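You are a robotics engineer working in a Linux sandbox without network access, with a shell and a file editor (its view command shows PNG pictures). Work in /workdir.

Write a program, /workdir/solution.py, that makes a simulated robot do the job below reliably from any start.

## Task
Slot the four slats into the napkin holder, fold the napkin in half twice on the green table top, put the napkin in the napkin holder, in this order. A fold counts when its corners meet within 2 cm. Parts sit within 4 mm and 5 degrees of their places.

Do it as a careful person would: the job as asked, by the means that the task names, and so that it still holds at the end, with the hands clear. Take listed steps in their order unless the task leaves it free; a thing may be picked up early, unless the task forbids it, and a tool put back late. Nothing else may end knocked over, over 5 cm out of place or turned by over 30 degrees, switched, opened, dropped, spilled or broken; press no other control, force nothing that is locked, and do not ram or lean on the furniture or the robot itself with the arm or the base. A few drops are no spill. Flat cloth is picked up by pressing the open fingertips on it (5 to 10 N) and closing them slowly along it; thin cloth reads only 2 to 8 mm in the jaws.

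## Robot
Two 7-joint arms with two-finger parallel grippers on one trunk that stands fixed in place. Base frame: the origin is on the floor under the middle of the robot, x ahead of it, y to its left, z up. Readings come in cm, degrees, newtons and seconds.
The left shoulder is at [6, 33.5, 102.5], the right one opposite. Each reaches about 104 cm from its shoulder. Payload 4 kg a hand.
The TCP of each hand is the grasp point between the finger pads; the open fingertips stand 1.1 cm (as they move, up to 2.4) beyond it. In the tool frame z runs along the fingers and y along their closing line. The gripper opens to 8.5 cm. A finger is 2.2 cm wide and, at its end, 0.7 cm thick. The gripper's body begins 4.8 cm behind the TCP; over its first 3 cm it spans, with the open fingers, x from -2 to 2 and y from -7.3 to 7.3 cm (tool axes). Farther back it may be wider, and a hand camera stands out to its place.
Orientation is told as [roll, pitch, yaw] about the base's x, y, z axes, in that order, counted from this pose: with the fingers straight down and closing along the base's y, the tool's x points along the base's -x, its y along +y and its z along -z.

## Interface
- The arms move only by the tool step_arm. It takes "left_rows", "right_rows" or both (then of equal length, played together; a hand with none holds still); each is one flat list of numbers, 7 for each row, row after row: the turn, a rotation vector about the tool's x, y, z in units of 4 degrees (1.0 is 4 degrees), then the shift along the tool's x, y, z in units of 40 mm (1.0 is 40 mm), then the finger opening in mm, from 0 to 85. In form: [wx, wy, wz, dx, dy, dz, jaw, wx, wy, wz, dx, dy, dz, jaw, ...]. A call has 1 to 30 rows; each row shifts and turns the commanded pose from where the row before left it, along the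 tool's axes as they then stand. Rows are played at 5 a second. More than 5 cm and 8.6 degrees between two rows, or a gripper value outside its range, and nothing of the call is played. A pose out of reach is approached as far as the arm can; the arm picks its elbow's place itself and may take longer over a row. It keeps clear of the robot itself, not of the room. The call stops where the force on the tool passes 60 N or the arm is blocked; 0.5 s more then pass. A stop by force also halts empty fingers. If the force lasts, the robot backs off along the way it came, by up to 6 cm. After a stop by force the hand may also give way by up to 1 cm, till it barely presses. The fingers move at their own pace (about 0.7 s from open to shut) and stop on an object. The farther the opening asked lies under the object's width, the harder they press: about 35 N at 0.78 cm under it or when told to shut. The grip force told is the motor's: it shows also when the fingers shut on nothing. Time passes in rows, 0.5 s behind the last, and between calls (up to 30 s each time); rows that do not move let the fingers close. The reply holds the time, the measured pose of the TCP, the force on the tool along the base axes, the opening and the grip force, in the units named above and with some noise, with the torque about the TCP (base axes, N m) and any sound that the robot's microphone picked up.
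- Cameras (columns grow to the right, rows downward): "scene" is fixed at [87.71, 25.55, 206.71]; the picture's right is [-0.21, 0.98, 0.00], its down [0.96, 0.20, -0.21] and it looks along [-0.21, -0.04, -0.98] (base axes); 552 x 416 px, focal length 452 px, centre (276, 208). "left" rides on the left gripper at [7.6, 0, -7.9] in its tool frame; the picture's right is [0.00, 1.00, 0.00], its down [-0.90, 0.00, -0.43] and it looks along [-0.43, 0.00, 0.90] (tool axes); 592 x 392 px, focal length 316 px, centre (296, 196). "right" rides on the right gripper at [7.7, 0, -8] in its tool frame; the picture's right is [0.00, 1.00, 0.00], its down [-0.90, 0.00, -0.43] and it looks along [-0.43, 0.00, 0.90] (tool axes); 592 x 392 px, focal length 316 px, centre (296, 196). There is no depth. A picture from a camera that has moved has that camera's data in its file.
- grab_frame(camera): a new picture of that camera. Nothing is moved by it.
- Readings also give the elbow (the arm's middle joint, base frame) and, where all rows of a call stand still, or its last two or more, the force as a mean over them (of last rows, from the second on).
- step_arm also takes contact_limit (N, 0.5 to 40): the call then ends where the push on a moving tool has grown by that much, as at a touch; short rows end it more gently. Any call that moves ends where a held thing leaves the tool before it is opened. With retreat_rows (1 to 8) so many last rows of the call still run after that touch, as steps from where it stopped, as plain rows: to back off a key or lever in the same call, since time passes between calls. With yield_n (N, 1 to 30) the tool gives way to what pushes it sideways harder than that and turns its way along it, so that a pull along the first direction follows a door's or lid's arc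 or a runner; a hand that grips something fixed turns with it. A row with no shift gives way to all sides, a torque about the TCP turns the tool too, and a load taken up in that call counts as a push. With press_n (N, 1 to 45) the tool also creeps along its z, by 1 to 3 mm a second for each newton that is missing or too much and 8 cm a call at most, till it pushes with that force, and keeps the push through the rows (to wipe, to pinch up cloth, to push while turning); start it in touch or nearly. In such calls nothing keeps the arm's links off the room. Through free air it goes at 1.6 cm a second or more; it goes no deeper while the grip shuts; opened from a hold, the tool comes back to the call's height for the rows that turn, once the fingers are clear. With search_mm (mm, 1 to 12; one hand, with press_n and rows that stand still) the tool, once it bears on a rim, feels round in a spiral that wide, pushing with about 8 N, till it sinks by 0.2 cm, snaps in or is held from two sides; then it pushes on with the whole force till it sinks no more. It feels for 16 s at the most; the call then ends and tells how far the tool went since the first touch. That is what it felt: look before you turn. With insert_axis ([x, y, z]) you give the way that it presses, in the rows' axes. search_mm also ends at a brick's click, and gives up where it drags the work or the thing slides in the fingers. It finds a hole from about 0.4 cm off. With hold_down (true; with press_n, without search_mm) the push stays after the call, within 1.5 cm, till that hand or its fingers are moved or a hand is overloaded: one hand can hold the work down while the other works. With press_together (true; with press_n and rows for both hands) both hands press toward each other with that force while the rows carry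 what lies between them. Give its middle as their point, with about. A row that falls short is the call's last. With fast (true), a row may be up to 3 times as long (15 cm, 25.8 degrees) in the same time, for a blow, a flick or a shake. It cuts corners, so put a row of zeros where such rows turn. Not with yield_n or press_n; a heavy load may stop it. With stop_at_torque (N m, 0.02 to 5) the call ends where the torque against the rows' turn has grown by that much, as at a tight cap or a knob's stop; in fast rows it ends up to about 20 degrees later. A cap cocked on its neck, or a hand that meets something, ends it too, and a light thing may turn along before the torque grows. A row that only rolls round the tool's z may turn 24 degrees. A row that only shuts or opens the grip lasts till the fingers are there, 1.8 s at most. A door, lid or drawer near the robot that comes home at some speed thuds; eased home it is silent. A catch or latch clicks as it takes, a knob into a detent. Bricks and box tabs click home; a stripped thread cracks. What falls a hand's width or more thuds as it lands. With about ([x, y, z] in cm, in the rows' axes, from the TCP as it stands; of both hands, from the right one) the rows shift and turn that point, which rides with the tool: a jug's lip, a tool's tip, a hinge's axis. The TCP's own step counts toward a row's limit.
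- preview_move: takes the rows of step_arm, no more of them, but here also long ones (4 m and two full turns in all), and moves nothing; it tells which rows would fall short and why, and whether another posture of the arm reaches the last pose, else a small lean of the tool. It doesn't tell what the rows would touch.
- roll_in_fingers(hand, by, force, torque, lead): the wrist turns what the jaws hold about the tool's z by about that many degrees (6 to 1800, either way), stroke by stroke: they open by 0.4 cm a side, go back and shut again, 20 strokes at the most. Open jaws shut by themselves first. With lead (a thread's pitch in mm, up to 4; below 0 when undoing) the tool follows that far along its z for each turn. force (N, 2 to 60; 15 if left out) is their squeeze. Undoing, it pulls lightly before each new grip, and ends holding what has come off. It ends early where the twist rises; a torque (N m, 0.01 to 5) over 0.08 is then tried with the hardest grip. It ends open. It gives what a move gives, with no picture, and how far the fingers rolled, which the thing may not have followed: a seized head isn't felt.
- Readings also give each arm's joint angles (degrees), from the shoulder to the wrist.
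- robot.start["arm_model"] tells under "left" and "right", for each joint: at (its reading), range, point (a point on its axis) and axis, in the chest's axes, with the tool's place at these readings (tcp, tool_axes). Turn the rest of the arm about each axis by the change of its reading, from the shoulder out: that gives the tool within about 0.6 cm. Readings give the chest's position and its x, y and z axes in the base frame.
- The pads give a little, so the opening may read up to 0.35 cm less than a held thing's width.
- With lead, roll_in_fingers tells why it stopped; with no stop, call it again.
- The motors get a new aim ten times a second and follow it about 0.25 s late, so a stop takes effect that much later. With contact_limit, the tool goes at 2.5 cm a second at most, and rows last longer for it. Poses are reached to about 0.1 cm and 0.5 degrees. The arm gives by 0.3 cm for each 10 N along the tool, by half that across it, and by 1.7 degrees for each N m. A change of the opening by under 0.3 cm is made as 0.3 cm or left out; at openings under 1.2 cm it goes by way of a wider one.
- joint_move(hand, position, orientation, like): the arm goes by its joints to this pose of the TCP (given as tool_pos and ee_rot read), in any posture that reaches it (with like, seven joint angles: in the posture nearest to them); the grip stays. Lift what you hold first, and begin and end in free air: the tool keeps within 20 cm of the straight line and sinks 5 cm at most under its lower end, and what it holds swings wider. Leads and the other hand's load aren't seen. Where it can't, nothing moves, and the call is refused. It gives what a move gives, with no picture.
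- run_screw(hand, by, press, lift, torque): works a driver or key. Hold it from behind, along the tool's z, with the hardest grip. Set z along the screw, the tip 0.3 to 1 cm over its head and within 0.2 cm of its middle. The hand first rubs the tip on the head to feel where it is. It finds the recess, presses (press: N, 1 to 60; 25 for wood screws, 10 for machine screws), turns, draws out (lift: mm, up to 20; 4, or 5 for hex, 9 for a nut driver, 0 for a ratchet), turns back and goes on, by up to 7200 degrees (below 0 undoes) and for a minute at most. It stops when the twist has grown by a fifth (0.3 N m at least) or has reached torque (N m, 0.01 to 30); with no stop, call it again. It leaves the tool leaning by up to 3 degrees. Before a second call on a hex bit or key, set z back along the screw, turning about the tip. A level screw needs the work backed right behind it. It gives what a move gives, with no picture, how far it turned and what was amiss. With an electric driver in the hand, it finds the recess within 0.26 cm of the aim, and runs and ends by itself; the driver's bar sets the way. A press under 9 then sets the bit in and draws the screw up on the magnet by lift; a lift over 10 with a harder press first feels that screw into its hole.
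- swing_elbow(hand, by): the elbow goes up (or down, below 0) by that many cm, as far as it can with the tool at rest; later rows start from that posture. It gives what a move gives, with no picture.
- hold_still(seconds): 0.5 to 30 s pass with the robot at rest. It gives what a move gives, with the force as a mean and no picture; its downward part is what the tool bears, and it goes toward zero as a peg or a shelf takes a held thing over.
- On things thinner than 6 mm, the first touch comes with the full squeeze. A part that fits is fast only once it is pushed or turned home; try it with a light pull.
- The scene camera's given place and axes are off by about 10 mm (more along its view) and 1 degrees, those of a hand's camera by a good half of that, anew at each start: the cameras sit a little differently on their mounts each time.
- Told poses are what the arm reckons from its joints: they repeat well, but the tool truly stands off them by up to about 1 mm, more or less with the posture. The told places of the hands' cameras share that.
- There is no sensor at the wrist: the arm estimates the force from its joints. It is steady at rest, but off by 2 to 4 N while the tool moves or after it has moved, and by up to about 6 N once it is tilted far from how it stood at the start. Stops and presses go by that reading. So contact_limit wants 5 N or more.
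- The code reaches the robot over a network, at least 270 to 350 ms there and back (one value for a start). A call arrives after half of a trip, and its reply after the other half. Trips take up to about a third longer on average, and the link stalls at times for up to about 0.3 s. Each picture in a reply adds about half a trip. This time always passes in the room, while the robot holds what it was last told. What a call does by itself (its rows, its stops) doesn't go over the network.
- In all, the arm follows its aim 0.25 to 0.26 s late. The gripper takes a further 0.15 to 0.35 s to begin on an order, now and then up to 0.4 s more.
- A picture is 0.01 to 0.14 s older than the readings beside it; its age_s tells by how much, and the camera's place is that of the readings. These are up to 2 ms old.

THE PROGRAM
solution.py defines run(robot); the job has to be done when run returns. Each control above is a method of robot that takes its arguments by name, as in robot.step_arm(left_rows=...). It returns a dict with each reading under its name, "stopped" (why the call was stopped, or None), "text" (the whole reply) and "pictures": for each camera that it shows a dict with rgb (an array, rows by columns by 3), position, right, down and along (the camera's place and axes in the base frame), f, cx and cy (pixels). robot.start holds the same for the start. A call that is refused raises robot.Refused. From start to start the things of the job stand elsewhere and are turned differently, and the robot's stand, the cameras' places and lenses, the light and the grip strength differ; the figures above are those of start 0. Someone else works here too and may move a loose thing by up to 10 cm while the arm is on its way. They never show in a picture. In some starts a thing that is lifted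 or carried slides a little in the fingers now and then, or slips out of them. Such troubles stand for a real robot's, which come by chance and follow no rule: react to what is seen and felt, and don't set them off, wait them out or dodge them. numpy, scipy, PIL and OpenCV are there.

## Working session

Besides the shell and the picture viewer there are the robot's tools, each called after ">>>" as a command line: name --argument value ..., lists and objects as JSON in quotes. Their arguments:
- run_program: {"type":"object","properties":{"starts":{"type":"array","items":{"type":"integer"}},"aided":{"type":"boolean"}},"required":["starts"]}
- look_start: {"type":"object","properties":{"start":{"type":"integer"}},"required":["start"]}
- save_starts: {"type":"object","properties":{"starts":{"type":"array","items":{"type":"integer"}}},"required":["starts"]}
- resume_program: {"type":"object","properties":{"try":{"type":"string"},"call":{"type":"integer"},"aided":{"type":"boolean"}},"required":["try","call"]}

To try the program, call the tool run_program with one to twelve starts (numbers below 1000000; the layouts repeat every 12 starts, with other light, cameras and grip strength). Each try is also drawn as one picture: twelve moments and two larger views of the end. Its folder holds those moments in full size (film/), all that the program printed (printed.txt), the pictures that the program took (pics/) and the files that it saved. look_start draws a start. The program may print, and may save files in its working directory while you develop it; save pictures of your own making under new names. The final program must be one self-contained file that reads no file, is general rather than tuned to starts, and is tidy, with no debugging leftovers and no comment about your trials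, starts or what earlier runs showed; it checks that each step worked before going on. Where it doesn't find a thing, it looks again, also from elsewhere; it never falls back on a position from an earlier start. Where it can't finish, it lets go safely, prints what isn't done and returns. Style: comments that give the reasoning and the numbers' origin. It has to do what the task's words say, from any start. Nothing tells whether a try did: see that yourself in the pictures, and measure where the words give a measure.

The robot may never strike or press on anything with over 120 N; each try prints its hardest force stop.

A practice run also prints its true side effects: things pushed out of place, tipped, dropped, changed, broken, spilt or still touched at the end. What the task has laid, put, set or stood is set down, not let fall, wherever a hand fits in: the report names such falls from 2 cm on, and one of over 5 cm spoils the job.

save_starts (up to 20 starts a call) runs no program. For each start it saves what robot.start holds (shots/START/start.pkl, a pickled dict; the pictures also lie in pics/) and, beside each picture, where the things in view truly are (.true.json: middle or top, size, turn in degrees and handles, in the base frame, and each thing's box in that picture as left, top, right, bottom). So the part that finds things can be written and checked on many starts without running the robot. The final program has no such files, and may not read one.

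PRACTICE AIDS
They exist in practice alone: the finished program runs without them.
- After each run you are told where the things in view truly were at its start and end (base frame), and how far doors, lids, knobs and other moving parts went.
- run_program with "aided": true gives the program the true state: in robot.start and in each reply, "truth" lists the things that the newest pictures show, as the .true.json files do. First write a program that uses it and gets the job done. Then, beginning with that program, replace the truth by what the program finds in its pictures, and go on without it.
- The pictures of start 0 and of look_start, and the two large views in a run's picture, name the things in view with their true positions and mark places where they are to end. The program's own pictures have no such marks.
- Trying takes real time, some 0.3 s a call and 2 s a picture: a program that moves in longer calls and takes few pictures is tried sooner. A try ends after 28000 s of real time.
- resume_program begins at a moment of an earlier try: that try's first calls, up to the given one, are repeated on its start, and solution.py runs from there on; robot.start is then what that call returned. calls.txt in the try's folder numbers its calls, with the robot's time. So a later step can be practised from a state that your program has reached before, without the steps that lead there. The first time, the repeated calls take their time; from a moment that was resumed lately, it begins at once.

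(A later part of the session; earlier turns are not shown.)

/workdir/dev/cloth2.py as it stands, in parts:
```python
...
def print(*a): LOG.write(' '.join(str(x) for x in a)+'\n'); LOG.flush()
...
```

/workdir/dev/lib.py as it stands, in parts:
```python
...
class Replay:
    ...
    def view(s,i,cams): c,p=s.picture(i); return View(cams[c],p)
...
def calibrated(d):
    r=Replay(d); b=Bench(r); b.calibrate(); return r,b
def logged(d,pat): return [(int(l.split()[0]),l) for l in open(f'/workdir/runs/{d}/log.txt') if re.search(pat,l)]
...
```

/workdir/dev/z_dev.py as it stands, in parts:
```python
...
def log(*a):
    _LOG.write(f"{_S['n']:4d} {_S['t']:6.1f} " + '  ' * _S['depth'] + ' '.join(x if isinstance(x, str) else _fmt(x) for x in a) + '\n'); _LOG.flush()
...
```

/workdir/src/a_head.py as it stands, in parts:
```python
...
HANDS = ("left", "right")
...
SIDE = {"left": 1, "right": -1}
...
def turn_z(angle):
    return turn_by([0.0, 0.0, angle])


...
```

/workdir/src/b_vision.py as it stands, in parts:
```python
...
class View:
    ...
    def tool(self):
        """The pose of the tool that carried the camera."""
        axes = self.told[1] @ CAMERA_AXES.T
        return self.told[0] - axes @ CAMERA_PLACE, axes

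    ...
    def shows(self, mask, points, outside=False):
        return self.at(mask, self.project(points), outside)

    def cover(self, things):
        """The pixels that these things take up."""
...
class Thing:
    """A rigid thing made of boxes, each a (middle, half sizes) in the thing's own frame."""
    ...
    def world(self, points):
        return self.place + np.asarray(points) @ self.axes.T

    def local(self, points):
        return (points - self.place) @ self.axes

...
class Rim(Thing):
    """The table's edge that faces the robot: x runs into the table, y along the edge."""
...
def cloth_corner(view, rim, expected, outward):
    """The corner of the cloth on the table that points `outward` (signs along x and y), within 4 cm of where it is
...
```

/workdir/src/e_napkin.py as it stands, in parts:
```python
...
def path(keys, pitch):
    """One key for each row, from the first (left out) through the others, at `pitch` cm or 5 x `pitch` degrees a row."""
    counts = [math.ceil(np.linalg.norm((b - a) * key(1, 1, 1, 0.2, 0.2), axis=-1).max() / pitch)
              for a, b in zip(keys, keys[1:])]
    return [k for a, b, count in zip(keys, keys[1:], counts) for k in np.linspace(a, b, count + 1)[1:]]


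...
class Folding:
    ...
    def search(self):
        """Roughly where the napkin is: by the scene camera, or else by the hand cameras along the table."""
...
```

```bash
cd /workdir; for f in build.sh z_dev.py cl.py var.py drop.py lg.sh cs.py fo.py pk.py lib.py; do echo "=== $f"; cat dev/$f; done; cat /tmp/t.py
```

```text
=== build.sh
#!/bin/bash
# build.sh [dev extra files...] : no args = final
cd /workdir; cat src/[a-y]_*.py > solution.py
for f in "$@"; do cat dev/$f.py >> solution.py; done
python -c "
import sys; sys.path.insert(0,'dev'); import mock; mock.names('solution.py'); compile(open('solution.py').read(),'s','exec')"; wc -l solution.py
=== z_dev.py

# ================= DEV ONLY
import pickle as _pk, time as _tm, traceback as _tb, functools as _ft, os as _os
_LOG = open('log.txt', 'w'); _REC = open('rec.pkl', 'wb'); _S = {'n': 0, 't': 0, 'depth': 0, 'truth': None}
def _fmt(x):
    if isinstance(x, Holder): return f"H{x.place.round(2).tolist()} y{azimuth_of(x.axes[:,0]):.2f} s{None if x.support is None else x.support.round(2).tolist()}"
    if isinstance(x, Slat): return f"S{x.place.round(2).tolist()} y{azimuth_of(x.axes[:,0]):.1f} p{math.degrees(math.asin(np.clip(x.axes[2,0],-1,1))):.1f} r{math.degrees(math.atan2(x.axes[2,1],x.axes[2,2])):.1f} s{None if x.support is None else x.support.round(2).tolist()}"
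    if isinstance(x, Grip): return f"G{x.place.round(2).tolist()}{split_axes(x.axes).round(1).tolist()}"
    if isinstance(x, View): return 'view'
    if isinstance(x, np.ndarray): return str(x.round(2).tolist()) if x.size <= 24 else f'arr{x.shape}'
    if isinstance(x, (float, np.floating)): return f'{x:.2f}'
    if isinstance(x, dict): return '{' + ', '.join(f'{k}:{_fmt(v)}' for k, v in x.items()) + '}'
    if isinstance(x, (list, tuple)): return '[' + ', '.join(map(_fmt, x[:6])) + (f' ..{len(x)}' if len(x) > 6 else '') + ']'
    if hasattr(x, 'brief'): return x.brief()
    return str(x)[:90] if not str(x).startswith('<') else type(x).__name__
def log(*a):
    _LOG.write(f"{_S['n']:4d} {_S['t']:6.1f} " + '  ' * _S['depth'] + ' '.join(x if isinstance(x, str) else _fmt(x) for x in a) + '\n'); _LOG.flush()
def _trace(owner, *names):
    for name in names:
        f = owner[name] if isinstance(owner, dict) else getattr(owner, name)
        def make(f, name):
            def g(*a, **k):
                args = a if isinstance(owner, dict) else a[1:]
                log('>', name, *args, *([k] if k else [])); _S['depth'] += 1; t = _tm.process_time()
                try: r = f(*a, **k)
                finally: _S['depth'] -= 1
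                if r is not None or _tm.process_time() - t > 1: log('<', name, r, f'cpu{_tm.process_time()-t:.1f}')
                return r
            return g
        if isinstance(owner, dict): owner[name] = make(f, name)
        else: setattr(owner, name, make(f, name))
def _init(s, *a):
    Exception.__init__(s, *a); log('!!', type(s).__name__, *a, [f'{f.name}:{f.lineno}' for f in _tb.extract_stack()[:-1] if f.name != 'g'][-4:])
Mishap.__init__ = GiveUp.__init__ = _init
_fit = fit
def fit(thing, views, freedom, *a, **k):
    r = _fit(thing, views, freedom, *a, **k)
    who = _tb.extract_stack()[-2].name
    if who in ('close_on', 'seat', 'calibrate', 'inspect_holder'): log('fit', r, 'd', thing.local(r.place))
    return r
def _truth(T):
    out = []
    for t in T:
        if t['name'] == 'napkin': out.append(f"N{t['own_corners']} top{t['top_z']}")
        elif 'centre' in t and t['name'] in ('side slat', 'napkin holder', 'slotted block') and _S.get('all', 1): out.append(f"{t['name'][:2]}{t['centre']}{t['yaw']}/{t['tilt']}")
    return ' '.join(out).replace(', ', ',')
class _Proxy:
    def __init__(s, robot):
        s._r = robot; s.Refused = robot.Refused
        s.start = robot.start; s._rec('start', {}, robot.start)
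    def _rec(s, name, k, r):
        q = dict(r); q['pictures'] = {c: dict(p, rgb=cv2.imencode('.png', np.asarray(p['rgb']))[1] if name == 'start' else None) for c, p in (r.get('pictures') or {}).items()}
        _pk.dump((name, k, q), _REC); _REC.flush()
        if r.get('truth'): _S['truth'] = r['truth']
    def __getattr__(s, name):
        f = getattr(s._r, name)
        def g(**k):
            r = f(**k); _S['n'] += 1; _S['t'] = r.get('time', _S['t']); s._rec(name, k, r)
            if name == 'grab_frame': log('pic', k['camera'], _truth(r.get('truth') or []))
            elif name == 'step_arm':
                hs = [h for h in HANDS if h + '_rows' in k]
                def pose(h):
                    R = Rotation.from_euler('xyz', r[h + '_ee_rot'], degrees=True).as_matrix() @ np.diag([-1., 1, -1])
                    return f"{h[0]}{r[h+'_tool_pos']}{split_axes(R).round().astype(int).tolist()} F{r[h+'_contact_force']} w{r[h+'_width']} j{np.round(r[h+'_joint angles'][4:]).astype(int).tolist()}".replace(', ', ',')
                extra = [l for l in r['text'].split('\n') if 'stops so far' not in l and not l.startswith(('time', 'left_', 'right_', 'chest', 'left joints', 'right joints'))]
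                log('mv', len(k[hs[0] + '_rows']) // 7, *[pose(h) for h in hs], *[f'{a}={v}' for a, v in k.items() if 'rows' not in a], *[('## ' + l[:200]) for l in extra if l.strip()])
            elif name != 'hold_still': log('@@', name, k, r['text'][:0])
            return r
        return g
_trace(globals(), 'find_slats')
_trace(Bench, 'search_holder', 'calibrate', 'inspect_holder')
_trace(Slatting, 'loose_spots', 'handle', 'take', 'close_on', 'carry', 'seat', 'stand', 'turn_up', 'shift', 'let_go', 'set_down')
_run = run
def run(robot):
    try: _run(_Proxy(robot))
    except Exception:
        log(_tb.format_exc()); print(_tb.format_exc()[-600:])
    log('end')
=== cl.py

def _brief(s):
    return f"O m{_F.rim.world(s.middle)[:2].round(1).tolist()} s{s.sides.round(1).tolist()} t{s.turn:.1f} f{s.fullness:.2f} c{_F.rim.world(s.corners)[:, :2].round(1).tolist()}".replace(', ', ',')
Outline.brief = _brief
_fi = Folding.__init__
def _fi2(s, b):
    global _F; _F = s; _S['all'] = 0; _fi(s, b)
Folding.__init__ = _fi2
_fit2 = fit
def fit(thing, views, freedom, *a, **k):
    r = _fit(thing, views, freedom, *a, **k)
    who = _tb.extract_stack()[-2].name
    if who in ('close_on', 'seat', 'calibrate', 'inspect_holder', 'put_away', '<genexpr>') : log('fit', r, 'd', thing.local(r.place))
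    if who == 'survey': log('rim', r.place, azimuth_of(r.axes[:, 0]), r.support)
    return r
_cc = cloth_corner
def cloth_corner(view, rim, expected, outward):
    c = _cc(view, rim, expected, outward)
    log('corner', 'left' if outward[1] > 0 else 'right', rim.world(expected), c is not None and rim.world(c)); return c
_rel = Folding.release
def _release(s, *a):
    if PEEK:
        for h in HANDS: s.bench.robot.grab_frame(camera=h)
    _rel(s, *a)
Folding.release = _release
_trace(Folding, 'survey', 'arrange', 'to_rim', 'fold', 'fold_over', 'put_away', 'lies_inside', 'let_go', 'lane', 'search')
_LAY={(66.6,-10.3):0,(68.3,-7.4):1,(67.8,-7.4):2,(73.1,-8.2):3,(71.3,-13.0):4,(64.1,-9.2):5,(70.8,-8.5):6,(74.6,-11.8):7,(66.6,-6.0):8,(72.5,-11.8):9,(71.2,-7.2):10,(69.6,-6.3):11}
_cal = Bench.calibrate
def _cal2(bench):
    _cal(bench)
    L = _S['L'] = min(_LAY.items(), key=lambda e: apart(bench.holder.place[:2], e[0]))[1]
    for k, v in VARIANT.get(L, {}).items(): setattr(Folding, k, v)
    log('variant', L, VARIANT.get(L))
Bench.calibrate = _cal2
_sr = Slatting.run
Slatting.run = lambda s: _sr(s) if SLATS else s.bench.inspect_holder() and None
=== var.py
SLATS = True
PEEK = True
VARIANT = {}
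=== drop.py

_carry = Slatting.carry; _rng = np.random.default_rng(); _D = {'n': 0}
def _dcarry(s, hand, grip, goal):
    if s.arms.width(hand) < 2 and _D['n'] < 4 and _rng.random() < 0.6:
        _D['n'] += 1; play = s.arms.play
        def p2(rows, **o):
            r = rows[hand]; k = int(len(r) * min(1, _rng.uniform(0, 1.3))); k = max(1, min(k, len(r) - 2))
            for row in r[k:]: row[6] = 25.0
            rows[hand] = r[:k + 3]; log('DROP', k, len(r)); play(rows, **o); s.arms.play = play
            s.arms.grip([hand], 0, 0); return False
        s.arms.play = p2
    return _carry(s, hand, grip, goal)
Slatting.carry = _dcarry
=== lg.sh
#!/bin/bash
# lg.sh RUN from to [width] [exclude]
awk -v a=$2 -v b=$3 '$1>=a && $1<=b' /workdir/runs/$1/log.txt | grep -v -E "${5:-pic |fit S.*s\[0.0\]}" | sed -E 's/ sNone//g; s/ +/ /g; s/## stopped in row ([0-9]+) \([a-z]+ hand\): the force on the tool changed.*/TOUCH\1/; s/ cpu0\..//' | cut -c1-${4:-170}
=== cs.py
"""cloth summary: cs.py runglob"""
import sys,glob,re,json,itertools,numpy as np
for d in sorted(glob.glob(f'/workdir/runs/{sys.argv[1]}')):
    print('==',d.split('/')[-1]); N=None; want=False; last=None
    for l in open(d+'/log.txt'):
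        n=l.split()[0] if l.strip() else ''
        m=re.search(r'N(\[\[.*?\]\]) top([\d.]+)',l)
        if m: N=np.array(json.loads(m[1])); top=m[2]
        if re.search(r'!!|Error|variant|##(?!.*changed by)',l): print(' ',re.sub(r' +',' ',l.strip() if '##' not in l else n+' '+l[l.index('##'):].strip())[:170])
        if re.search(r'> (fold|slide|put_away)',l): want=re.search(r'> (\w+)',l)[1]
        if ' corner ' in l:
            e=re.findall(r'\[[^\]]*\]',l); h=l.split()[3]; low=N[N[:,2]<76.5]
            if len(e)>1:
                c=np.array(json.loads(e[1])); near=low[np.linalg.norm(low[:,:2]-c[:2],axis=1)<5]
                print('   ',n,h,'seen-exp',(c-json.loads(e[0]))[:2].round(1),'true-seen',(near-c)[:,:2].round(1).tolist())
            else: print('   ',n,h,'NOT SEEN')
        if want and ('< survey' in l or '< inspect_holder' in l and want=='put_away'):
            P=[(i,j) for i,j in itertools.combinations(range(4),2) if np.linalg.norm(N[i]-N[j])<7]
            s=re.search(r's\[.*f[\d.]+',l)
            if len(P)==6: g='max %.1f '%max(np.linalg.norm(N[i]-N[j]) for i,j in P)+str((N-N[N[:,2].argmin()]).round(1).tolist()).replace(' ','')
            else: g=' '.join(str((N[i]-N[j])[:2].round(1).tolist()).replace(' ','') for i,j in P)
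            if want!='slide' or P or float(top)>74.5: print('  ',n,want,g,'top',top,s[0] if s else '')
            want=False
=== fo.py
"""fold_over trace: fo.py runglob"""
import sys,glob,re,json,numpy as np
f=lambda a:'('+','.join('%.1f'%x for x in a)+')'
for d in sorted(glob.glob(f'/workdir/runs/{sys.argv[1]}')):
    L=open(d+'/log.txt').read().split('\n')
    idx=[i for i,l in enumerate(L) if '> fold_over' in l]
    if not idx: continue
    L=L[idx[-1]:]; c=[i for i,l in enumerate(L) if ' corner ' in l]
    if not c: continue
    s=max(i for i,l in enumerate(L[:c[0]]) if '< survey' in l)
    out=[]; w=None; calls=[]
    for l in L[s-1:]:
        m=re.search(r'N(\[\[.*?\]\]) top([\d.]+)',l)
        if m and 'pic left' in l:
            N=np.array(json.loads(m[1])); B,T=N[[0,3]].mean(0),N[[1,2]].mean(0); calls.append(l.split()[0])
            out.append(f"B{f(B[:2])} T{f(T)}"); top=m[2]
        m=re.search(r' mv .* w([\d.]+) .* w([\d.]+) ',l)
        if m and float(m[1])<1.5 and w is None: w=f"w{m[1]},{m[2]}"
        if len(out)==4: break
    print(d[-2:],w,' | '.join(out),'gap',f(T-B),'max%.1f'%max(np.linalg.norm(a-b) for a in N for b in N),top,','.join(calls))
=== pk.py
"""pk.py run:call[:x0,y0,x1,y1] ... -> z.png (pictures by call number), -cN columns, -wN width"""
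import sys,glob,re,cv2,numpy as np
cols,W=3,480; ims=[]
for a in sys.argv[1:]:
    if a.startswith('-c'): cols=int(a[2:]); continue
    if a.startswith('-w'): W=int(a[2:]); continue
    p=a.split(':'); d=glob.glob('/workdir/runs/'+p[0].replace('/','_start'))[0]
    fs=[f for f in sorted(glob.glob(d+'/pics/*.png'),key=lambda f:int(f.split('/')[-1].split('_')[0])) if not f.split('/')[-1].startswith('000')]
    calls=[int(l.split()[0]) for l in open(d+'/log.txt') if re.search(r'^ *\d+ +[\d.]+ +pic ',l)]
    for c in p[1].split(','):
        im=cv2.imread(fs[calls.index(int(c))])
        if len(p)>2: x0,y0,x1,y1=map(int,p[2].split(',')); im=im[y0:y1,x0:x1]
        im=cv2.resize(im,(W,W*2//3),interpolation=cv2.INTER_CUBIC if im.shape[1]<W else cv2.INTER_AREA); cv2.putText(im,f'{p[0]}:{c}',(3,12),0,.4,(255,255,255)); ims.append(im)
while len(ims)%cols: ims.append(ims[0]*0)
cv2.imwrite('/workdir/z.png',np.clip(np.vstack([np.hstack(ims[i:i+cols]) for i in range(0,len(ims),cols)])*1.15,0,255).astype(np.uint8))
=== lib.py
import sys,time,json,glob,pickle; sys.path.insert(0,'/workdir/dev')
from sh import *
for f in sorted(glob.glob('/workdir/src/[a-y]_*.py')): exec(compile(open(f).read(),f,'exec'))
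np.set_printoptions(precision=2,suppress=True,linewidth=200)
def paint(v):
    im=np.zeros(v.rgb.shape,np.uint8)+128
    for m,c in ((v.green,(0,160,0)),(v.wood,(230,200,120)),(v.red,(255,0,0)),(v.blue,(0,0,255)),(v.dark,(0,0,0))): im[m]=c
    return im
def pic(path):
    p=json.load(open(path[:-4]+'.json')); p['rgb']=cv2.imread(path)[...,::-1].copy(); return p
def draw(im,v,th,c=(255,255,0)):
    for px in th.outline(v)[1]: im[int(round(px[1])),int(round(px[0]))]=c
def rec(d):
    f=open(f'/workdir/runs/{d}/rec.pkl','rb'); out=[]
    while True:
        try: out.append(pickle.load(f))
        except EOFError: return out
class Replay:
    """Feeds a run's recorded replies back in (whatever is asked), as long as the kinds of calls agree."""
    class Refused(Exception): pass
    class End(BaseException): pass
    def __init__(s,d,stop=10**9):
        s.d=d; s.R=rec(d); s.i=0; s.stop=stop; s.start=s.R[0][2]
        for p in s.start['pictures'].values(): p['rgb']=cv2.imdecode(p['rgb'],1)
        s.files=[f for f in sorted(glob.glob(f'/workdir/runs/{d}/pics/*.png'),key=lambda f:int(f.split('/')[-1].split('_')[0])) if not f.split('/')[-1].startswith('000')]
        s.picno={i:k for k,i in enumerate(i for i,r in enumerate(s.R) if r[0]=='grab_frame')}
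    def picture(s,i):
        (c,p),=s.R[i][2]['pictures'].items(); f=s.files[s.picno[i]]; assert c in f,(i,c,f)
        return c,dict(p,rgb=cv2.imread(f)[...,::-1].copy())
    def view(s,i,cams): c,p=s.picture(i); return View(cams[c],p)
    def __getattr__(s,name):
        def g(**k):
            s.i+=1
            if s.i>s.stop or s.i>=len(s.R) or s.R[s.i][0]!=name: raise s.End(s.i,name)
            r=dict(s.R[s.i][2])
            if name=='grab_frame': r['pictures']=dict([s.picture(s.i)])
            return r
        return g
def calibrated(d):
    r=Replay(d); b=Bench(r); b.calibrate(); return r,b
def logged(d,pat): return [(int(l.split()[0]),l) for l in open(f'/workdir/runs/{d}/log.txt') if re.search(pat,l)]
def last_views(r,b,i,n): return [r.view(j,b.cameras) for j in [j for j in r.picno if j<=i][-n:]]
import sys; sys.path.insert(0,'/workdir/dev')
from lib import *
for d,i,sl,hp,hy,seated in (('029_start26',134,([72.1,52.76,76.46],-122.7),[67.59,-7.37,75.02],-1.28,[1,2,3]),('029_start35',187,([69.42,58.19,76.46],-88),[69.59,-6.2,75.05],-4.97,[1,2,3]),('029_start31',197,([73.53,53.33,76.36],82.8),[74.93,-11.4,74.97],-18.55,[1,2,3])):
    r,b=calibrated(d); b.holder=Holder(hp,turn_z(hy)).filled(seated); b.seated=seated
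    v=r.view(i,b.cameras); b.look=lambda c:v
    S=Slatting(b); slat=Slat(sl[0],turn_z(sl[1])); places=list(S.free_places()); print(d,len(places),'places',[ (p.place[:2].round().tolist(),round(azimuth_of(p.axes[:,0]))) for p in places[:8]])
    for h in HANDS:
        print(h,'slots',[(t,S.slots_for(h,Grip.by_faces(t))) for t in (10,20,30,40,50)])
    for way in (1,-1):
        print('src',way,[t for t in sorted(S.TILTS) if S.reaches('left',Grip.by_faces(t),slat.flipped(way,1))], [t for t in sorted(S.TILTS) if S.room_for(Grip.by_faces(t),slat.flipped(way,1),2.0,UP,[b.holder])])
    print('stand',[t for t in sorted(S.TILTS) if S.stand_for('left',Grip.by_faces(t),places)])
```

```bash
cd /workdir; ls runs | cut -d_ -f1 | sort | uniq -c | tr '\n' ' '; for r in 026 027 028 029; do echo RUN $r; python dev/fo.py "${r}_*"; done
```

```text
      1 002       1 003       1 004       3 005       4 006       8 007       6 008      12 009       9 010       8 011       9 012      12 013       2 014       8 015       6 017       1 018       3 019       4 020       2 021       3 022       5 023       4 024       4 025       4 026       4 027       6 028      12 029 RUN 026
RUN 027
RUN 028
RUN 029
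25 w0.22,0.18 B(80.2,28.6) T(48.1,28.3,73.8) | B(65.9,29.9) T(60.0,28.1,83.2) | B(66.8,29.5) T(64.0,30.1,77.2) | B(66.8,29.5) T(66.8,29.9,74.2) gap (0.0,0.5,0.2) max0.7 77.2 238,246,250,256
27 w0.21,0.71 B(80.2,28.7) T(48.1,28.5,73.8) | B(66.1,28.8) T(60.0,28.4,83.4) | B(66.2,28.7) T(63.8,28.9,77.3) | B(66.0,28.5) T(66.1,28.5,74.3) gap (0.1,-0.0,0.1) max0.5 76.7 238,246,250,256
28 w0.2,0.24 B(80.0,29.3) T(47.9,28.7,73.8) | B(66.7,30.6) T(60.0,28.4,82.9) | B(67.7,30.3) T(64.3,31.1,77.2) | B(67.7,29.9) T(67.0,29.8,74.3) gap (-0.7,-0.2,0.2) max1.5 76.5 260,268,272,278
29 w0.2,0.2 B(80.2,29.0) T(48.1,28.3,73.8) | B(66.0,29.9) T(60.0,28.1,83.2) | B(66.7,29.6) T(64.0,30.4,77.2) | B(66.3,29.7) T(66.7,30.6,74.2) gap (0.4,0.9,0.2) max1.3 77.0 251,259,263,269
30 w0.24,0.24 B(80.1,28.7) T(48.0,28.1,73.8) | B(66.8,29.5) T(60.2,27.7,83.2) | B(67.0,29.4) T(64.3,29.8,77.2) | B(67.0,29.2) T(67.3,29.2,74.3) gap (0.3,0.0,0.1) max0.8 77.7 282,290,294,300
32 w0.22,0.4 B(80.1,29.0) T(47.9,28.6,73.8) | B(66.0,28.1) T(60.0,28.0,83.6) | B(65.1,28.1) T(63.9,28.1,77.5) | B(64.8,28.0) T(66.5,27.2,74.2) gap (1.7,-0.8,0.0) max2.3 77.6 208,216,220,226
33 w0.2,0.29 B(79.8,29.4) T(47.6,28.8,73.7) | B(64.9,30.0) T(60.0,28.2,84.2) | B(65.3,29.9) T(62.7,29.7,78.2) | B(65.2,29.9) T(64.8,29.7,74.3) gap (-0.4,-0.2,0.2) max0.7 76.7 406,414,418,424
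34 w0.24,0.8 B(79.4,29.8) T(47.3,28.5,73.2) | B(64.2,30.4) T(60.0,28.0,83.6) | B(64.2,30.4) T(61.8,30.4,77.5) | B(64.2,30.0) T(66.3,29.9,74.6) gap (2.1,-0.1,0.5) max2.5 77.0 250,258,262,268Traceback (most recent call last):
  File "/workdir/dev/fo.py", line 10, in <module>
    s=max(i for i,l in enumerate(L[:c[0]]) if '< survey' in l)
ValueError: max() iterable argument is empty
Traceback (most recent call last):
  File "/workdir/dev/fo.py", line 10, in <module>
    s=max(i for i,l in enumerate(L[:c[0]]) if '< survey' in l)
ValueError: max() iterable argument is empty
```

```bash
cd /workdir; cat > /tmp/nap.py <<'E'
import glob,re,json,numpy as np
for d in sorted(glob.glob('/workdir/runs/*/log.txt')):
    N0=N=None; drops=0; slips=0
    for l in open(d):
        if re.search(r'> (fold|search |arrange|to_rim|survey)',l): break
        m=re.search(r'N(\[\[.*?\]\]) top([\d.]+)',l)
        if m:
            N=np.array(json.loads(m[1])); top=m[2]
            if N0 is None: N0=N
        drops+='DROP' in l; slips+='slipped' in l
    if slips or drops: print(d.split('/')[-2],drops,slips,None if N is None else (np.linalg.norm(N-N0,axis=1).round(1).tolist(),top))
E
python /tmp/nap.py
```

```text
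019_start24 0 2 None
020_start24 2 4 ([0.1, 0.0, 0.0, 0.0], '74.1')
020_start26 3 3 ([0.0, 0.0, 0.0, 0.0], '74.1')
020_start28 1 1 ([0.0, 0.1, 0.0, 0.0], '74.1')
020_start29 4 4 ([0.0, 0.0, 0.0, 0.0], '74.1')
029_start24 0 1 ([10.4, 0.3, 1.6, 17.8], '77.7')
029_start31 0 1 ([0.2, 1.9, 0.7, 0.6], '75.3')
029_start33 0 1 ([4.5, 8.3, 7.5, 3.0], '74.2')
029_start35 0 1 ([0.0, 0.0, 0.0, 0.0], '74.1')
```

```bash
cd /workdir; for s in 25 32 34; do grep -n -E "> fold_over" -A60 runs/029_start$s/log.txt | grep -E "pic|corner" | cut -c1-170 | head -12; echo; done; python dev/pk.py -c4 -w440 029/25:246,248,250,251 029/32:216,218,220,221 029/34:258,260,262,263
```

```text
321- 232  509.4     pic scene N[[85.7,27.7,74.1],[54.3,28.6,74.2],[53.6,28.6,74.1],[85.4,27.6,74.1]] top75.6
327- 238  521.4       pic left N[[80.4,28.6,74.1],[48.5,28.3,74.1],[47.8,28.3,73.6],[80.1,28.5,74.1]] top75.6
330- 240  527.6   pic scene N[[80.4,28.6,74.1],[48.5,28.3,74.1],[47.8,28.3,73.6],[80.1,28.5,74.1]] top75.6
335- 246  544.4   pic left N[[66.1,30.0,74.1],[60.1,28.0,83.0],[60.0,28.1,83.3],[65.8,29.8,74.1]] top83.3
336- 246  544.4   corner left [66.34, 28.3, 74.07] [66.14, 30.1, 74.07]
337- 248  546.4   pic right N[[66.1,30.0,74.1],[60.1,28.0,83.0],[60.0,28.1,83.3],[65.8,29.8,74.1]] top83.3
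338- 248  546.4   corner right [66.35, 12.47, 74.07] [67.0, 13.82, 74.07]
340- 250  549.8   pic left N[[67.0,29.7,74.2],[64.1,30.0,77.1],[64.0,30.1,77.4],[66.7,29.4,74.0]] top77.4
341- 251  549.8   pic right N[[67.0,29.7,74.2],[64.1,30.0,77.1],[64.0,30.1,77.4],[66.7,29.4,74.0]] top77.4
347- 256  563.3   pic left N[[67.0,29.6,74.1],[66.9,29.9,74.2],[66.8,30.0,74.3],[66.7,29.3,74.1]] top77.2
349- 257  563.3 pic scene N[[67.0,29.6,74.1],[66.9,29.9,74.2],[66.8,30.0,74.3],[66.7,29.3,74.1]] top77.2
355- 260  568.6   pic scene N[[67.0,29.6,74.1],[66.9,29.9,74.2],[66.8,30.0,74.3],[66.7,29.3,74.1]] top77.1

296- 202  420.2     pic scene N[[85.4,28.4,74.1],[54.0,28.9,74.2],[53.8,29.0,74.1],[85.5,27.7,74.1]] top75.9
302- 208  432.5       pic left N[[80.1,29.4,74.1],[48.0,28.5,74.1],[47.8,28.6,73.6],[80.1,28.7,74.1]] top75.9
305- 210  438.5   pic scene N[[80.1,29.4,74.1],[48.0,28.5,74.1],[47.8,28.6,73.6],[80.1,28.7,74.1]] top75.9
310- 216  454.8   pic left N[[66.0,28.5,74.1],[60.1,28.0,83.6],[60.0,28.0,83.6],[65.9,27.7,74.1]] top83.6
311- 216  454.8   corner left [66.32, 28.47, 73.95] [66.02, 28.47, 73.95]
312- 218  456.5   pic right N[[66.0,28.5,74.1],[60.1,28.0,83.6],[60.0,28.0,83.6],[65.9,27.7,74.1]] top83.6
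313- 218  456.5   corner right [66.35, 12.8, 73.95] [65.86, 11.75, 73.95]
315- 220  459.6   pic left N[[65.1,28.5,74.1],[63.9,28.0,77.6],[63.9,28.1,77.5],[65.1,27.7,74.1]] top77.6
316- 221  459.6   pic right N[[65.1,28.5,74.1],[63.9,28.0,77.6],[63.9,28.1,77.5],[65.1,27.7,74.1]] top77.6
322- 226  472.9   pic left N[[64.9,28.4,74.2],[66.8,27.1,74.1],[66.2,27.3,74.2],[64.8,27.6,74.1]] top77.6
324- 227  472.9 pic scene N[[64.9,28.4,74.2],[66.8,27.1,74.1],[66.2,27.3,74.2],[64.8,27.6,74.1]] top77.6
330- 230  478.9   pic scene N[[64.9,28.4,74.2],[66.8,27.1,74.1],[66.2,27.3,74.2],[64.8,27.6,74.1]] top77.6

344- 235  513.5     pic scene N[[85.5,28.3,74.1],[54.0,28.9,74.2],[53.7,29.4,74.1],[85.4,27.7,74.1]] top75.9
350- 241  525.9       pic left N[[80.3,29.4,74.1],[48.2,28.1,74.1],[47.9,28.5,73.6],[80.1,28.8,74.1]] top75.9
354- 244  532.4     pic scene N[[80.3,29.4,74.1],[48.2,28.1,74.1],[47.9,28.5,73.6],[80.1,28.8,74.1]] top75.9
360- 250  543.5       pic left N[[79.5,30.1,74.1],[47.4,28.3,73.5],[47.2,28.6,73.0],[79.3,29.5,74.1]] top75.9
363- 252  549.9   pic scene N[[79.5,30.1,74.1],[47.4,28.3,73.5],[47.2,28.6,73.0],[79.3,29.5,74.1]] top75.9
368- 258  566.9   pic left N[[64.3,30.7,74.1],[60.0,27.5,85.2],[59.9,28.5,82.0],[64.2,30.1,74.1]] top85.2
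369- 258  566.9   corner left [66.4, 28.48, 74.04] [64.39, 30.78, 74.04]
370- 260  568.8   pic right N[[64.3,30.7,74.1],[60.0,27.5,85.2],[59.9,28.5,82.0],[64.2,30.1,74.1]] top85.2
371- 260  568.8   corner right [66.42, 12.75, 74.04] [65.37, 14.55, 74.04]
373- 262  572.0   pic left N[[64.3,30.7,74.1],[61.8,29.8,79.1],[61.7,31.0,75.9],[64.2,30.1,74.1]] top79.1
374- 263  572.0   pic right N[[64.3,30.7,74.1],[61.8,29.8,79.1],[61.7,31.0,75.9],[64.2,30.1,74.1]] top79.1
380- 268  586.4   pic left N[[64.2,30.3,74.1],[66.5,29.4,74.1],[66.1,30.5,75.1],[64.1,29.7,74.1]] top77.0
```

View /workdir/z.png

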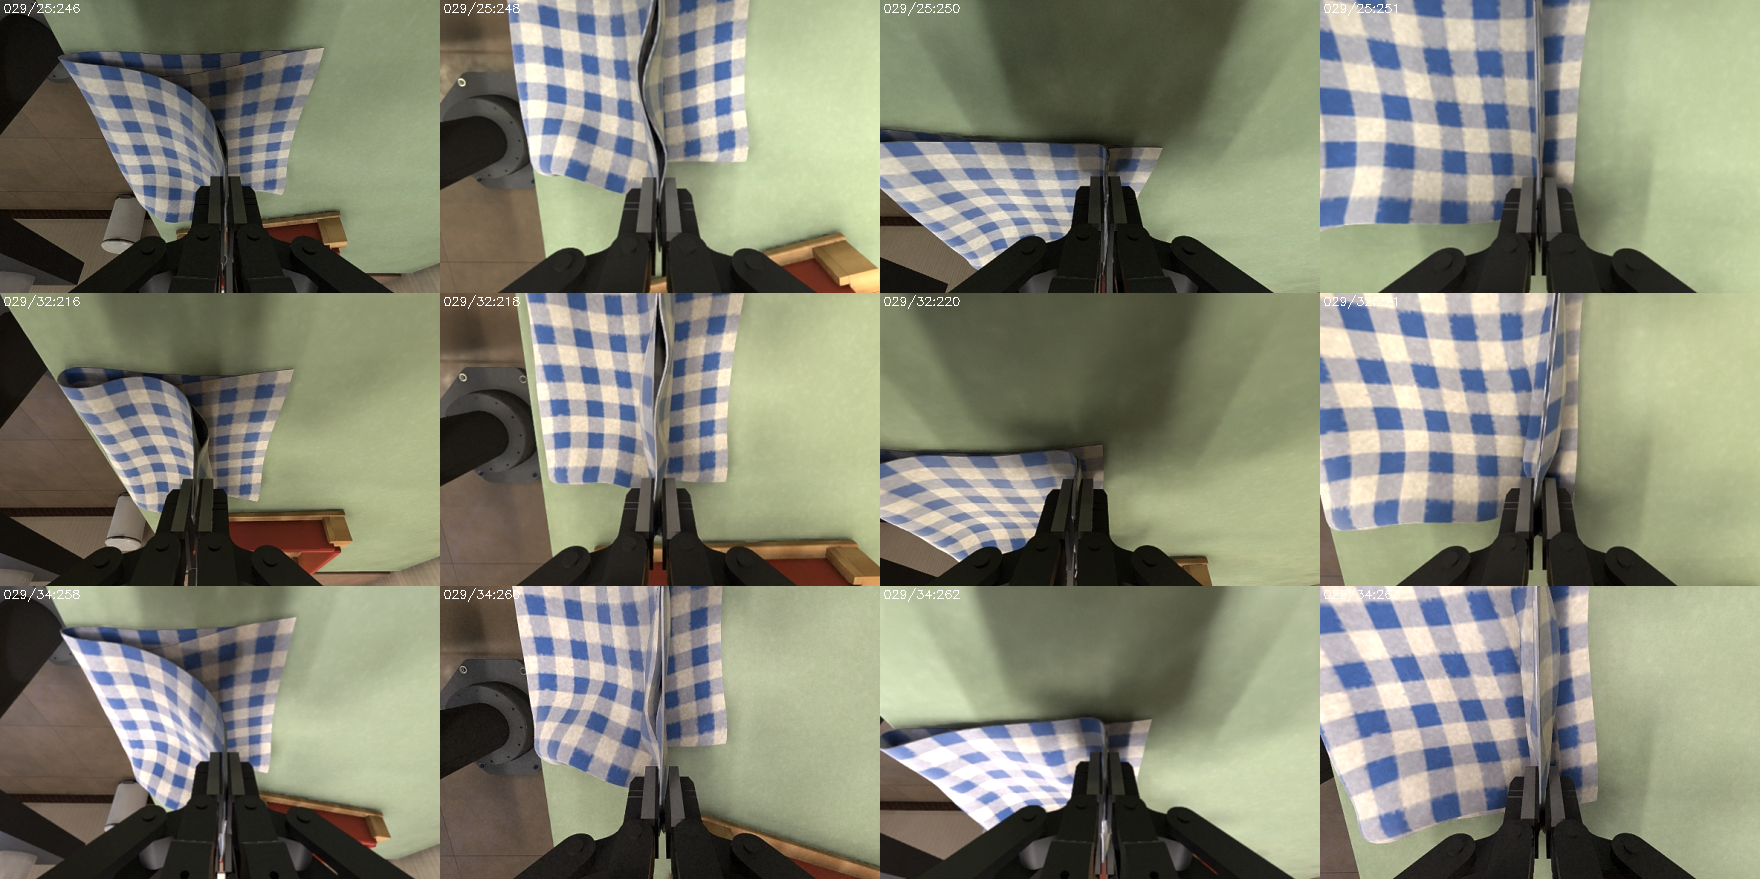

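```bash
cd /workdir; cat > /tmp/rim.py <<'E'
import glob,re,json,sys,numpy as np
for d in sorted(glob.glob('/workdir/runs/'+sys.argv[1]+'/log.txt')):
    inrim=False; rim=None; stage=''
    for l in open(d):
        m=re.search(r'N(\[\[.*?\]\]) top([\d.]+)',l)
        if m: N=np.array(json.loads(m[1]))
        m=re.search(r' rim \[([\d.]+)',l)
        if m: rim=float(m[1])
        m=re.search(r'> (fold_over|fold|put_away)',l)
        if m: stage=m[1]
        if '> to_rim' in l: inrim=True
        if inrim and '< survey' in l:
            c=np.array(json.loads(re.search(r'c(\[\[.*?\]\])',l)[1])); near=N[N[:,0]<55]
            print(d.split('/')[-2][-2:],l.split()[0],stage,'rim',rim,'raw',c[:2,0],'sides',re.search(r's\[.*?\]',l)[0],'true',[(round(p[0],1),round(p[1]),round(p[2]-74.1,1)) for p in near.tolist()])
        if 'pic scene' in l and False: inrim=False
        if ' corner ' in l or '> arrange' in l or '> lies' in l: inrim=False
E
python /tmp/rim.py '029_*' | sort -k3,3 -s
```

```text
25 197 fold rim 49.84 raw [48.1 48.1] sides s[33.6,33.0] true [(47.9, 44, -0.7), (48.1, 12, -0.6)]
27 197 fold rim 49.82 raw [48.4 48.3] sides s[33.6,33.0] true [(48.4, 44, -0.4), (48.1, 12, -0.6)]
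28 202 fold rim 49.85 raw [48.3 48.5] sides s[33.6,33.0] true [(48.1, 40, -0.7), (48.5, 8, -0.3)]
29 167 fold rim 49.9 raw [48.2 48.2] sides s[33.7,33.1] true [(48.0, 40, -0.7), (48.2, 8, -0.6)]
30 198 fold rim 49.87 raw [48.2 48. ] sides s[33.7,33.0] true [(48.0, 43, -0.7), (48.0, 11, -0.6)]
32 167 fold rim 49.83 raw [48.2 48.4] sides s[33.7,33.1] true [(48.1, 42, -0.7), (48.5, 10, -0.3)]
33 347 fold rim 49.89 raw [48.3 48.4] sides s[33.2,33.3] true [(48.0, 40, -0.7), (48.3, 8, -0.5)]
34 200 fold rim 49.9 raw [48.6 48.6] sides s[33.5,33.1] true [(48.1, 42, -0.6), (48.0, 10, -0.6)]
25 238 fold_over rim 49.84 raw [47.8 48.1] sides s[33.0,17.0] true [(48.5, 28, 0.0), (47.8, 28, -0.5)]
27 238 fold_over rim 49.82 raw [48.1 47.6] sides s[33.0,16.9] true [(48.3, 28, 0.0), (48.0, 29, -0.5)]
28 242 fold_over rim 49.85 raw [48.1 47.9] sides s[33.3,17.0] true [(48.9, 29, 0.0), (48.1, 28, -0.4)]
28 251 fold_over rim 49.85 raw [47.7 47.9] sides s[32.9,17.0] true [(48.2, 29, 0.0), (47.5, 29, -0.5)]
28 260 fold_over rim 49.85 raw [47.4 47.9] sides s[32.7,17.1] true [(48.2, 29, 0.0), (47.5, 28, -0.5)]
29 208 fold_over rim 49.9 raw [47.8 48. ] sides s[33.0,16.9] true [(48.3, 28, 0.0), (47.8, 28, -0.5)]
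29 217 fold_over rim 49.9 raw [47.4 47.9] sides s[32.6,17.0] true [(47.7, 28, -0.3), (47.4, 29, -1.0)]
29 226 fold_over rim 49.9 raw [47.5 48. ] sides s[32.6,17.0] true [(47.7, 29, -0.3), (47.4, 29, -0.9)]
29 231 fold_over rim 49.9 raw [47.5 47.8] sides s[32.6,17.0] true [(47.7, 29, -0.3), (47.4, 29, -0.9)]
29 251 fold_over rim 49.9 raw [47.8 48.2] sides s[33.2,16.9] true [(48.3, 28, 0.0), (47.9, 28, -0.5)]
30 239 fold_over rim 49.87 raw [48.  47.8] sides s[33.1,16.8] true [(48.0, 28, -0.1), (47.9, 28, -0.6)]
30 248 fold_over rim 49.87 raw [47.5 47.6] sides s[32.9,16.9] true [(47.4, 28, -0.5), (47.4, 29, -1.0)]
30 257 fold_over rim 49.87 raw [47.5 47.6] sides s[32.9,16.9] true [(47.4, 28, -0.5), (47.4, 29, -1.0)]
30 262 fold_over rim 49.87 raw [47.6 47.6] sides s[32.9,17.0] true [(47.4, 28, -0.5), (47.4, 29, -1.0)]
30 282 fold_over rim 49.87 raw [47.9 47.9] sides s[33.2,16.9] true [(48.0, 28, -0.1), (47.9, 28, -0.6)]
32 208 fold_over rim 49.83 raw [47.8 47.9] sides s[33.1,16.8] true [(48.0, 28, 0.0), (47.8, 29, -0.5)]
33 388 fold_over rim 49.89 raw [48.1 48.2] sides s[33.1,16.9] true [(48.7, 28, 0.1), (48.1, 28, -0.5)]
33 397 fold_over rim 49.89 raw [47.4 48. ] sides s[32.9,17.0] true [(48.0, 29, 0.0), (47.5, 29, -0.6)]
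33 406 fold_over rim 49.89 raw [47.5 48. ] sides s[32.8,17.0] true [(47.9, 29, -0.1), (47.4, 29, -0.7)]
34 241 fold_over rim 49.9 raw [47.9 47.9] sides s[33.1,16.8] true [(48.2, 28, 0.0), (47.9, 28, -0.5)]
34 250 fold_over rim 49.9 raw [47.3 47.8] sides s[32.9,17.0] true [(47.4, 28, -0.6), (47.2, 29, -1.1)]
25 282 put_away rim 49.84 raw [47.  47.3] sides s[16.7,17.8] true [(47.3, 18, -0.8), (47.2, 18, -0.5), (47.4, 18, -0.4), (47.6, 19, -0.8)]
27 282 put_away rim 49.82 raw [47.  47.5] sides s[16.5,16.9] true [(47.5, 18, -0.7), (47.3, 18, -0.5), (47.6, 18, -0.3), (47.6, 18, -0.8)]
28 304 put_away rim 49.85 raw [46.7 47.4] sides s[16.9,16.6] true [(47.4, 18, -0.6), (48.0, 18, 0.0), (48.3, 19, 0.2), (47.9, 18, -0.5)]
29 295 put_away rim 49.9 raw [47.6 47.7] sides s[16.7,17.6] true [(48.0, 19, -0.3), (47.5, 18, -0.2), (47.7, 18, -0.1), (48.2, 19, -0.3)]
30 326 put_away rim 49.87 raw [47.6 47.6] sides s[17.4,16.7] true [(47.8, 18, -0.4), (47.2, 19, -0.3), (47.7, 18, -0.1), (47.9, 19, -0.5)]
32 252 put_away rim 49.83 raw [46.8 47.3] sides s[17.2,16.7] true [(49.1, 18, 0.0), (47.2, 19, -0.2), (47.7, 19, 0.1), (49.2, 18, -0.1)]
33 450 put_away rim 49.89 raw [46.9 47.4] sides s[16.6,17.2] true [(47.4, 18, -0.6), (47.7, 18, -0.1), (47.8, 18, 0.0), (47.7, 18, -0.6)]
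34 294 put_away rim 49.9 raw [47.5 47.1] sides s[17.8,16.8] true [(49.4, 18, 0.0), (47.4, 19, -1.0), (47.3, 18, 0.4), (49.6, 19, -0.1)]
```

```bash
cd /workdir; cat > /tmp/t2.py <<'E'
import sys; sys.path.insert(0,'/workdir/dev')
from lib import *
def cloth_near(view, rim, expected):
    fingers = Thing(*view.tool(), [([0, 0, 0], [1.3, 1.5, 2.5]), ([0, 0, -3.6], [1.5, 4, 2])])
    x, y = np.mgrid[-4:4:0.1, -4:4:0.1]
    cells = expected * [1, 1, 0] + np.dstack([x, y, 0.1 + 0 * x])
    cloth = view.shows(~view.green & ~(view.wood & view.lit) & ~view.cover([fingers]), rim.world(cells))
    green = view.shows(view.green, rim.world(cells))
    return cells,cloth,green
ims=[]
for s in (25,27,28,29,30,32,33,34):
    d=f'029_start{s}'; r,b=calibrated(d)
    cs=logged(d,' corner ')[-2:]; rl=logged(d,' rim ')[-1][1]; m=re.search(r'rim (\[.*?\]) ([-\d.]+)',rl); rim=Rim(json.loads(m[1]),turn_z(float(m[2])))
    pics=[p for p in logged(d,r'pic (left|right)') if p[0]>cs[-1][0]][:2]
    row=[]
    for (n,l),(pn,pl),hand in zip(cs,pics,HANDS):
        first=rim.local(np.array(json.loads(re.findall(r'\[[^\]]*\]',l)[1])))
        v=r.view(pn,b.cameras); N=np.array(json.loads(re.search(r'N(\[\[.*?\]\])',pl)[1]))
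        c=cloth_corner(v,rim,first,np.array([1,SIDE[hand]]))
        cells,cloth,green=cloth_near(v,rim,first)
        im=np.zeros(cloth.shape+(3,),np.uint8); im[cloth]=255; im[green]=(0,160,0); row.append(im[::-1,::-1])
        print(s,hand,'first',rim.world(first)[:2],'second',None if c is None else rim.world(c)[:2],'true',N[[0,3]].mean(0)[:2] if hand=='left' else '')
    ims.append(np.vstack(row))
cv2.imwrite('z.png',cv2.resize(np.hstack(ims),None,fx=2.4,fy=2.4,interpolation=cv2.INTER_NEAREST))
E
python /tmp/t2.py
```

```text
25 left first [66.14 30.1 ] second [67.04 29.8 ] true [66.85 29.55]
25 right first [67.   13.82] second [66.05 17.07] true 
27 left first [66.11 29.02] second [66.21 28.92] true [66.25 28.7 ]
27 right first [67.   12.84] second [66.19 16.14] true 
28 left first [66.85 30.84] second [67.95 30.44] true [67.65 30.3 ]
28 right first [68.15 14.69] second None true 
29 left first [66.15 30.26] second [66.85 29.86] true [66.7 29.6]
29 right first [67.   14.04] second [65.6  17.44] true 
30 left first [66.67 30.08] second [66.97 29.78] true [67.05 29.35]
30 right first [68.01 13.75] second [66.91 17.25] true 
32 left first [66.02 28.47] second [64.92 28.37] true [65.1 28.1]
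32 right first [65.86 11.75] second [65.4 14.8] true 
33 left first [65.04 30.  ] second [65.44 30.  ] true [65.3  29.95]
33 right first [65.9  14.08] second [65.6  14.28] true 
34 left first [64.39 30.78] second [64.29 30.78] true [64.25 30.4 ]
34 right first [65.37 14.55] second [65.17 15.  ] true 
```

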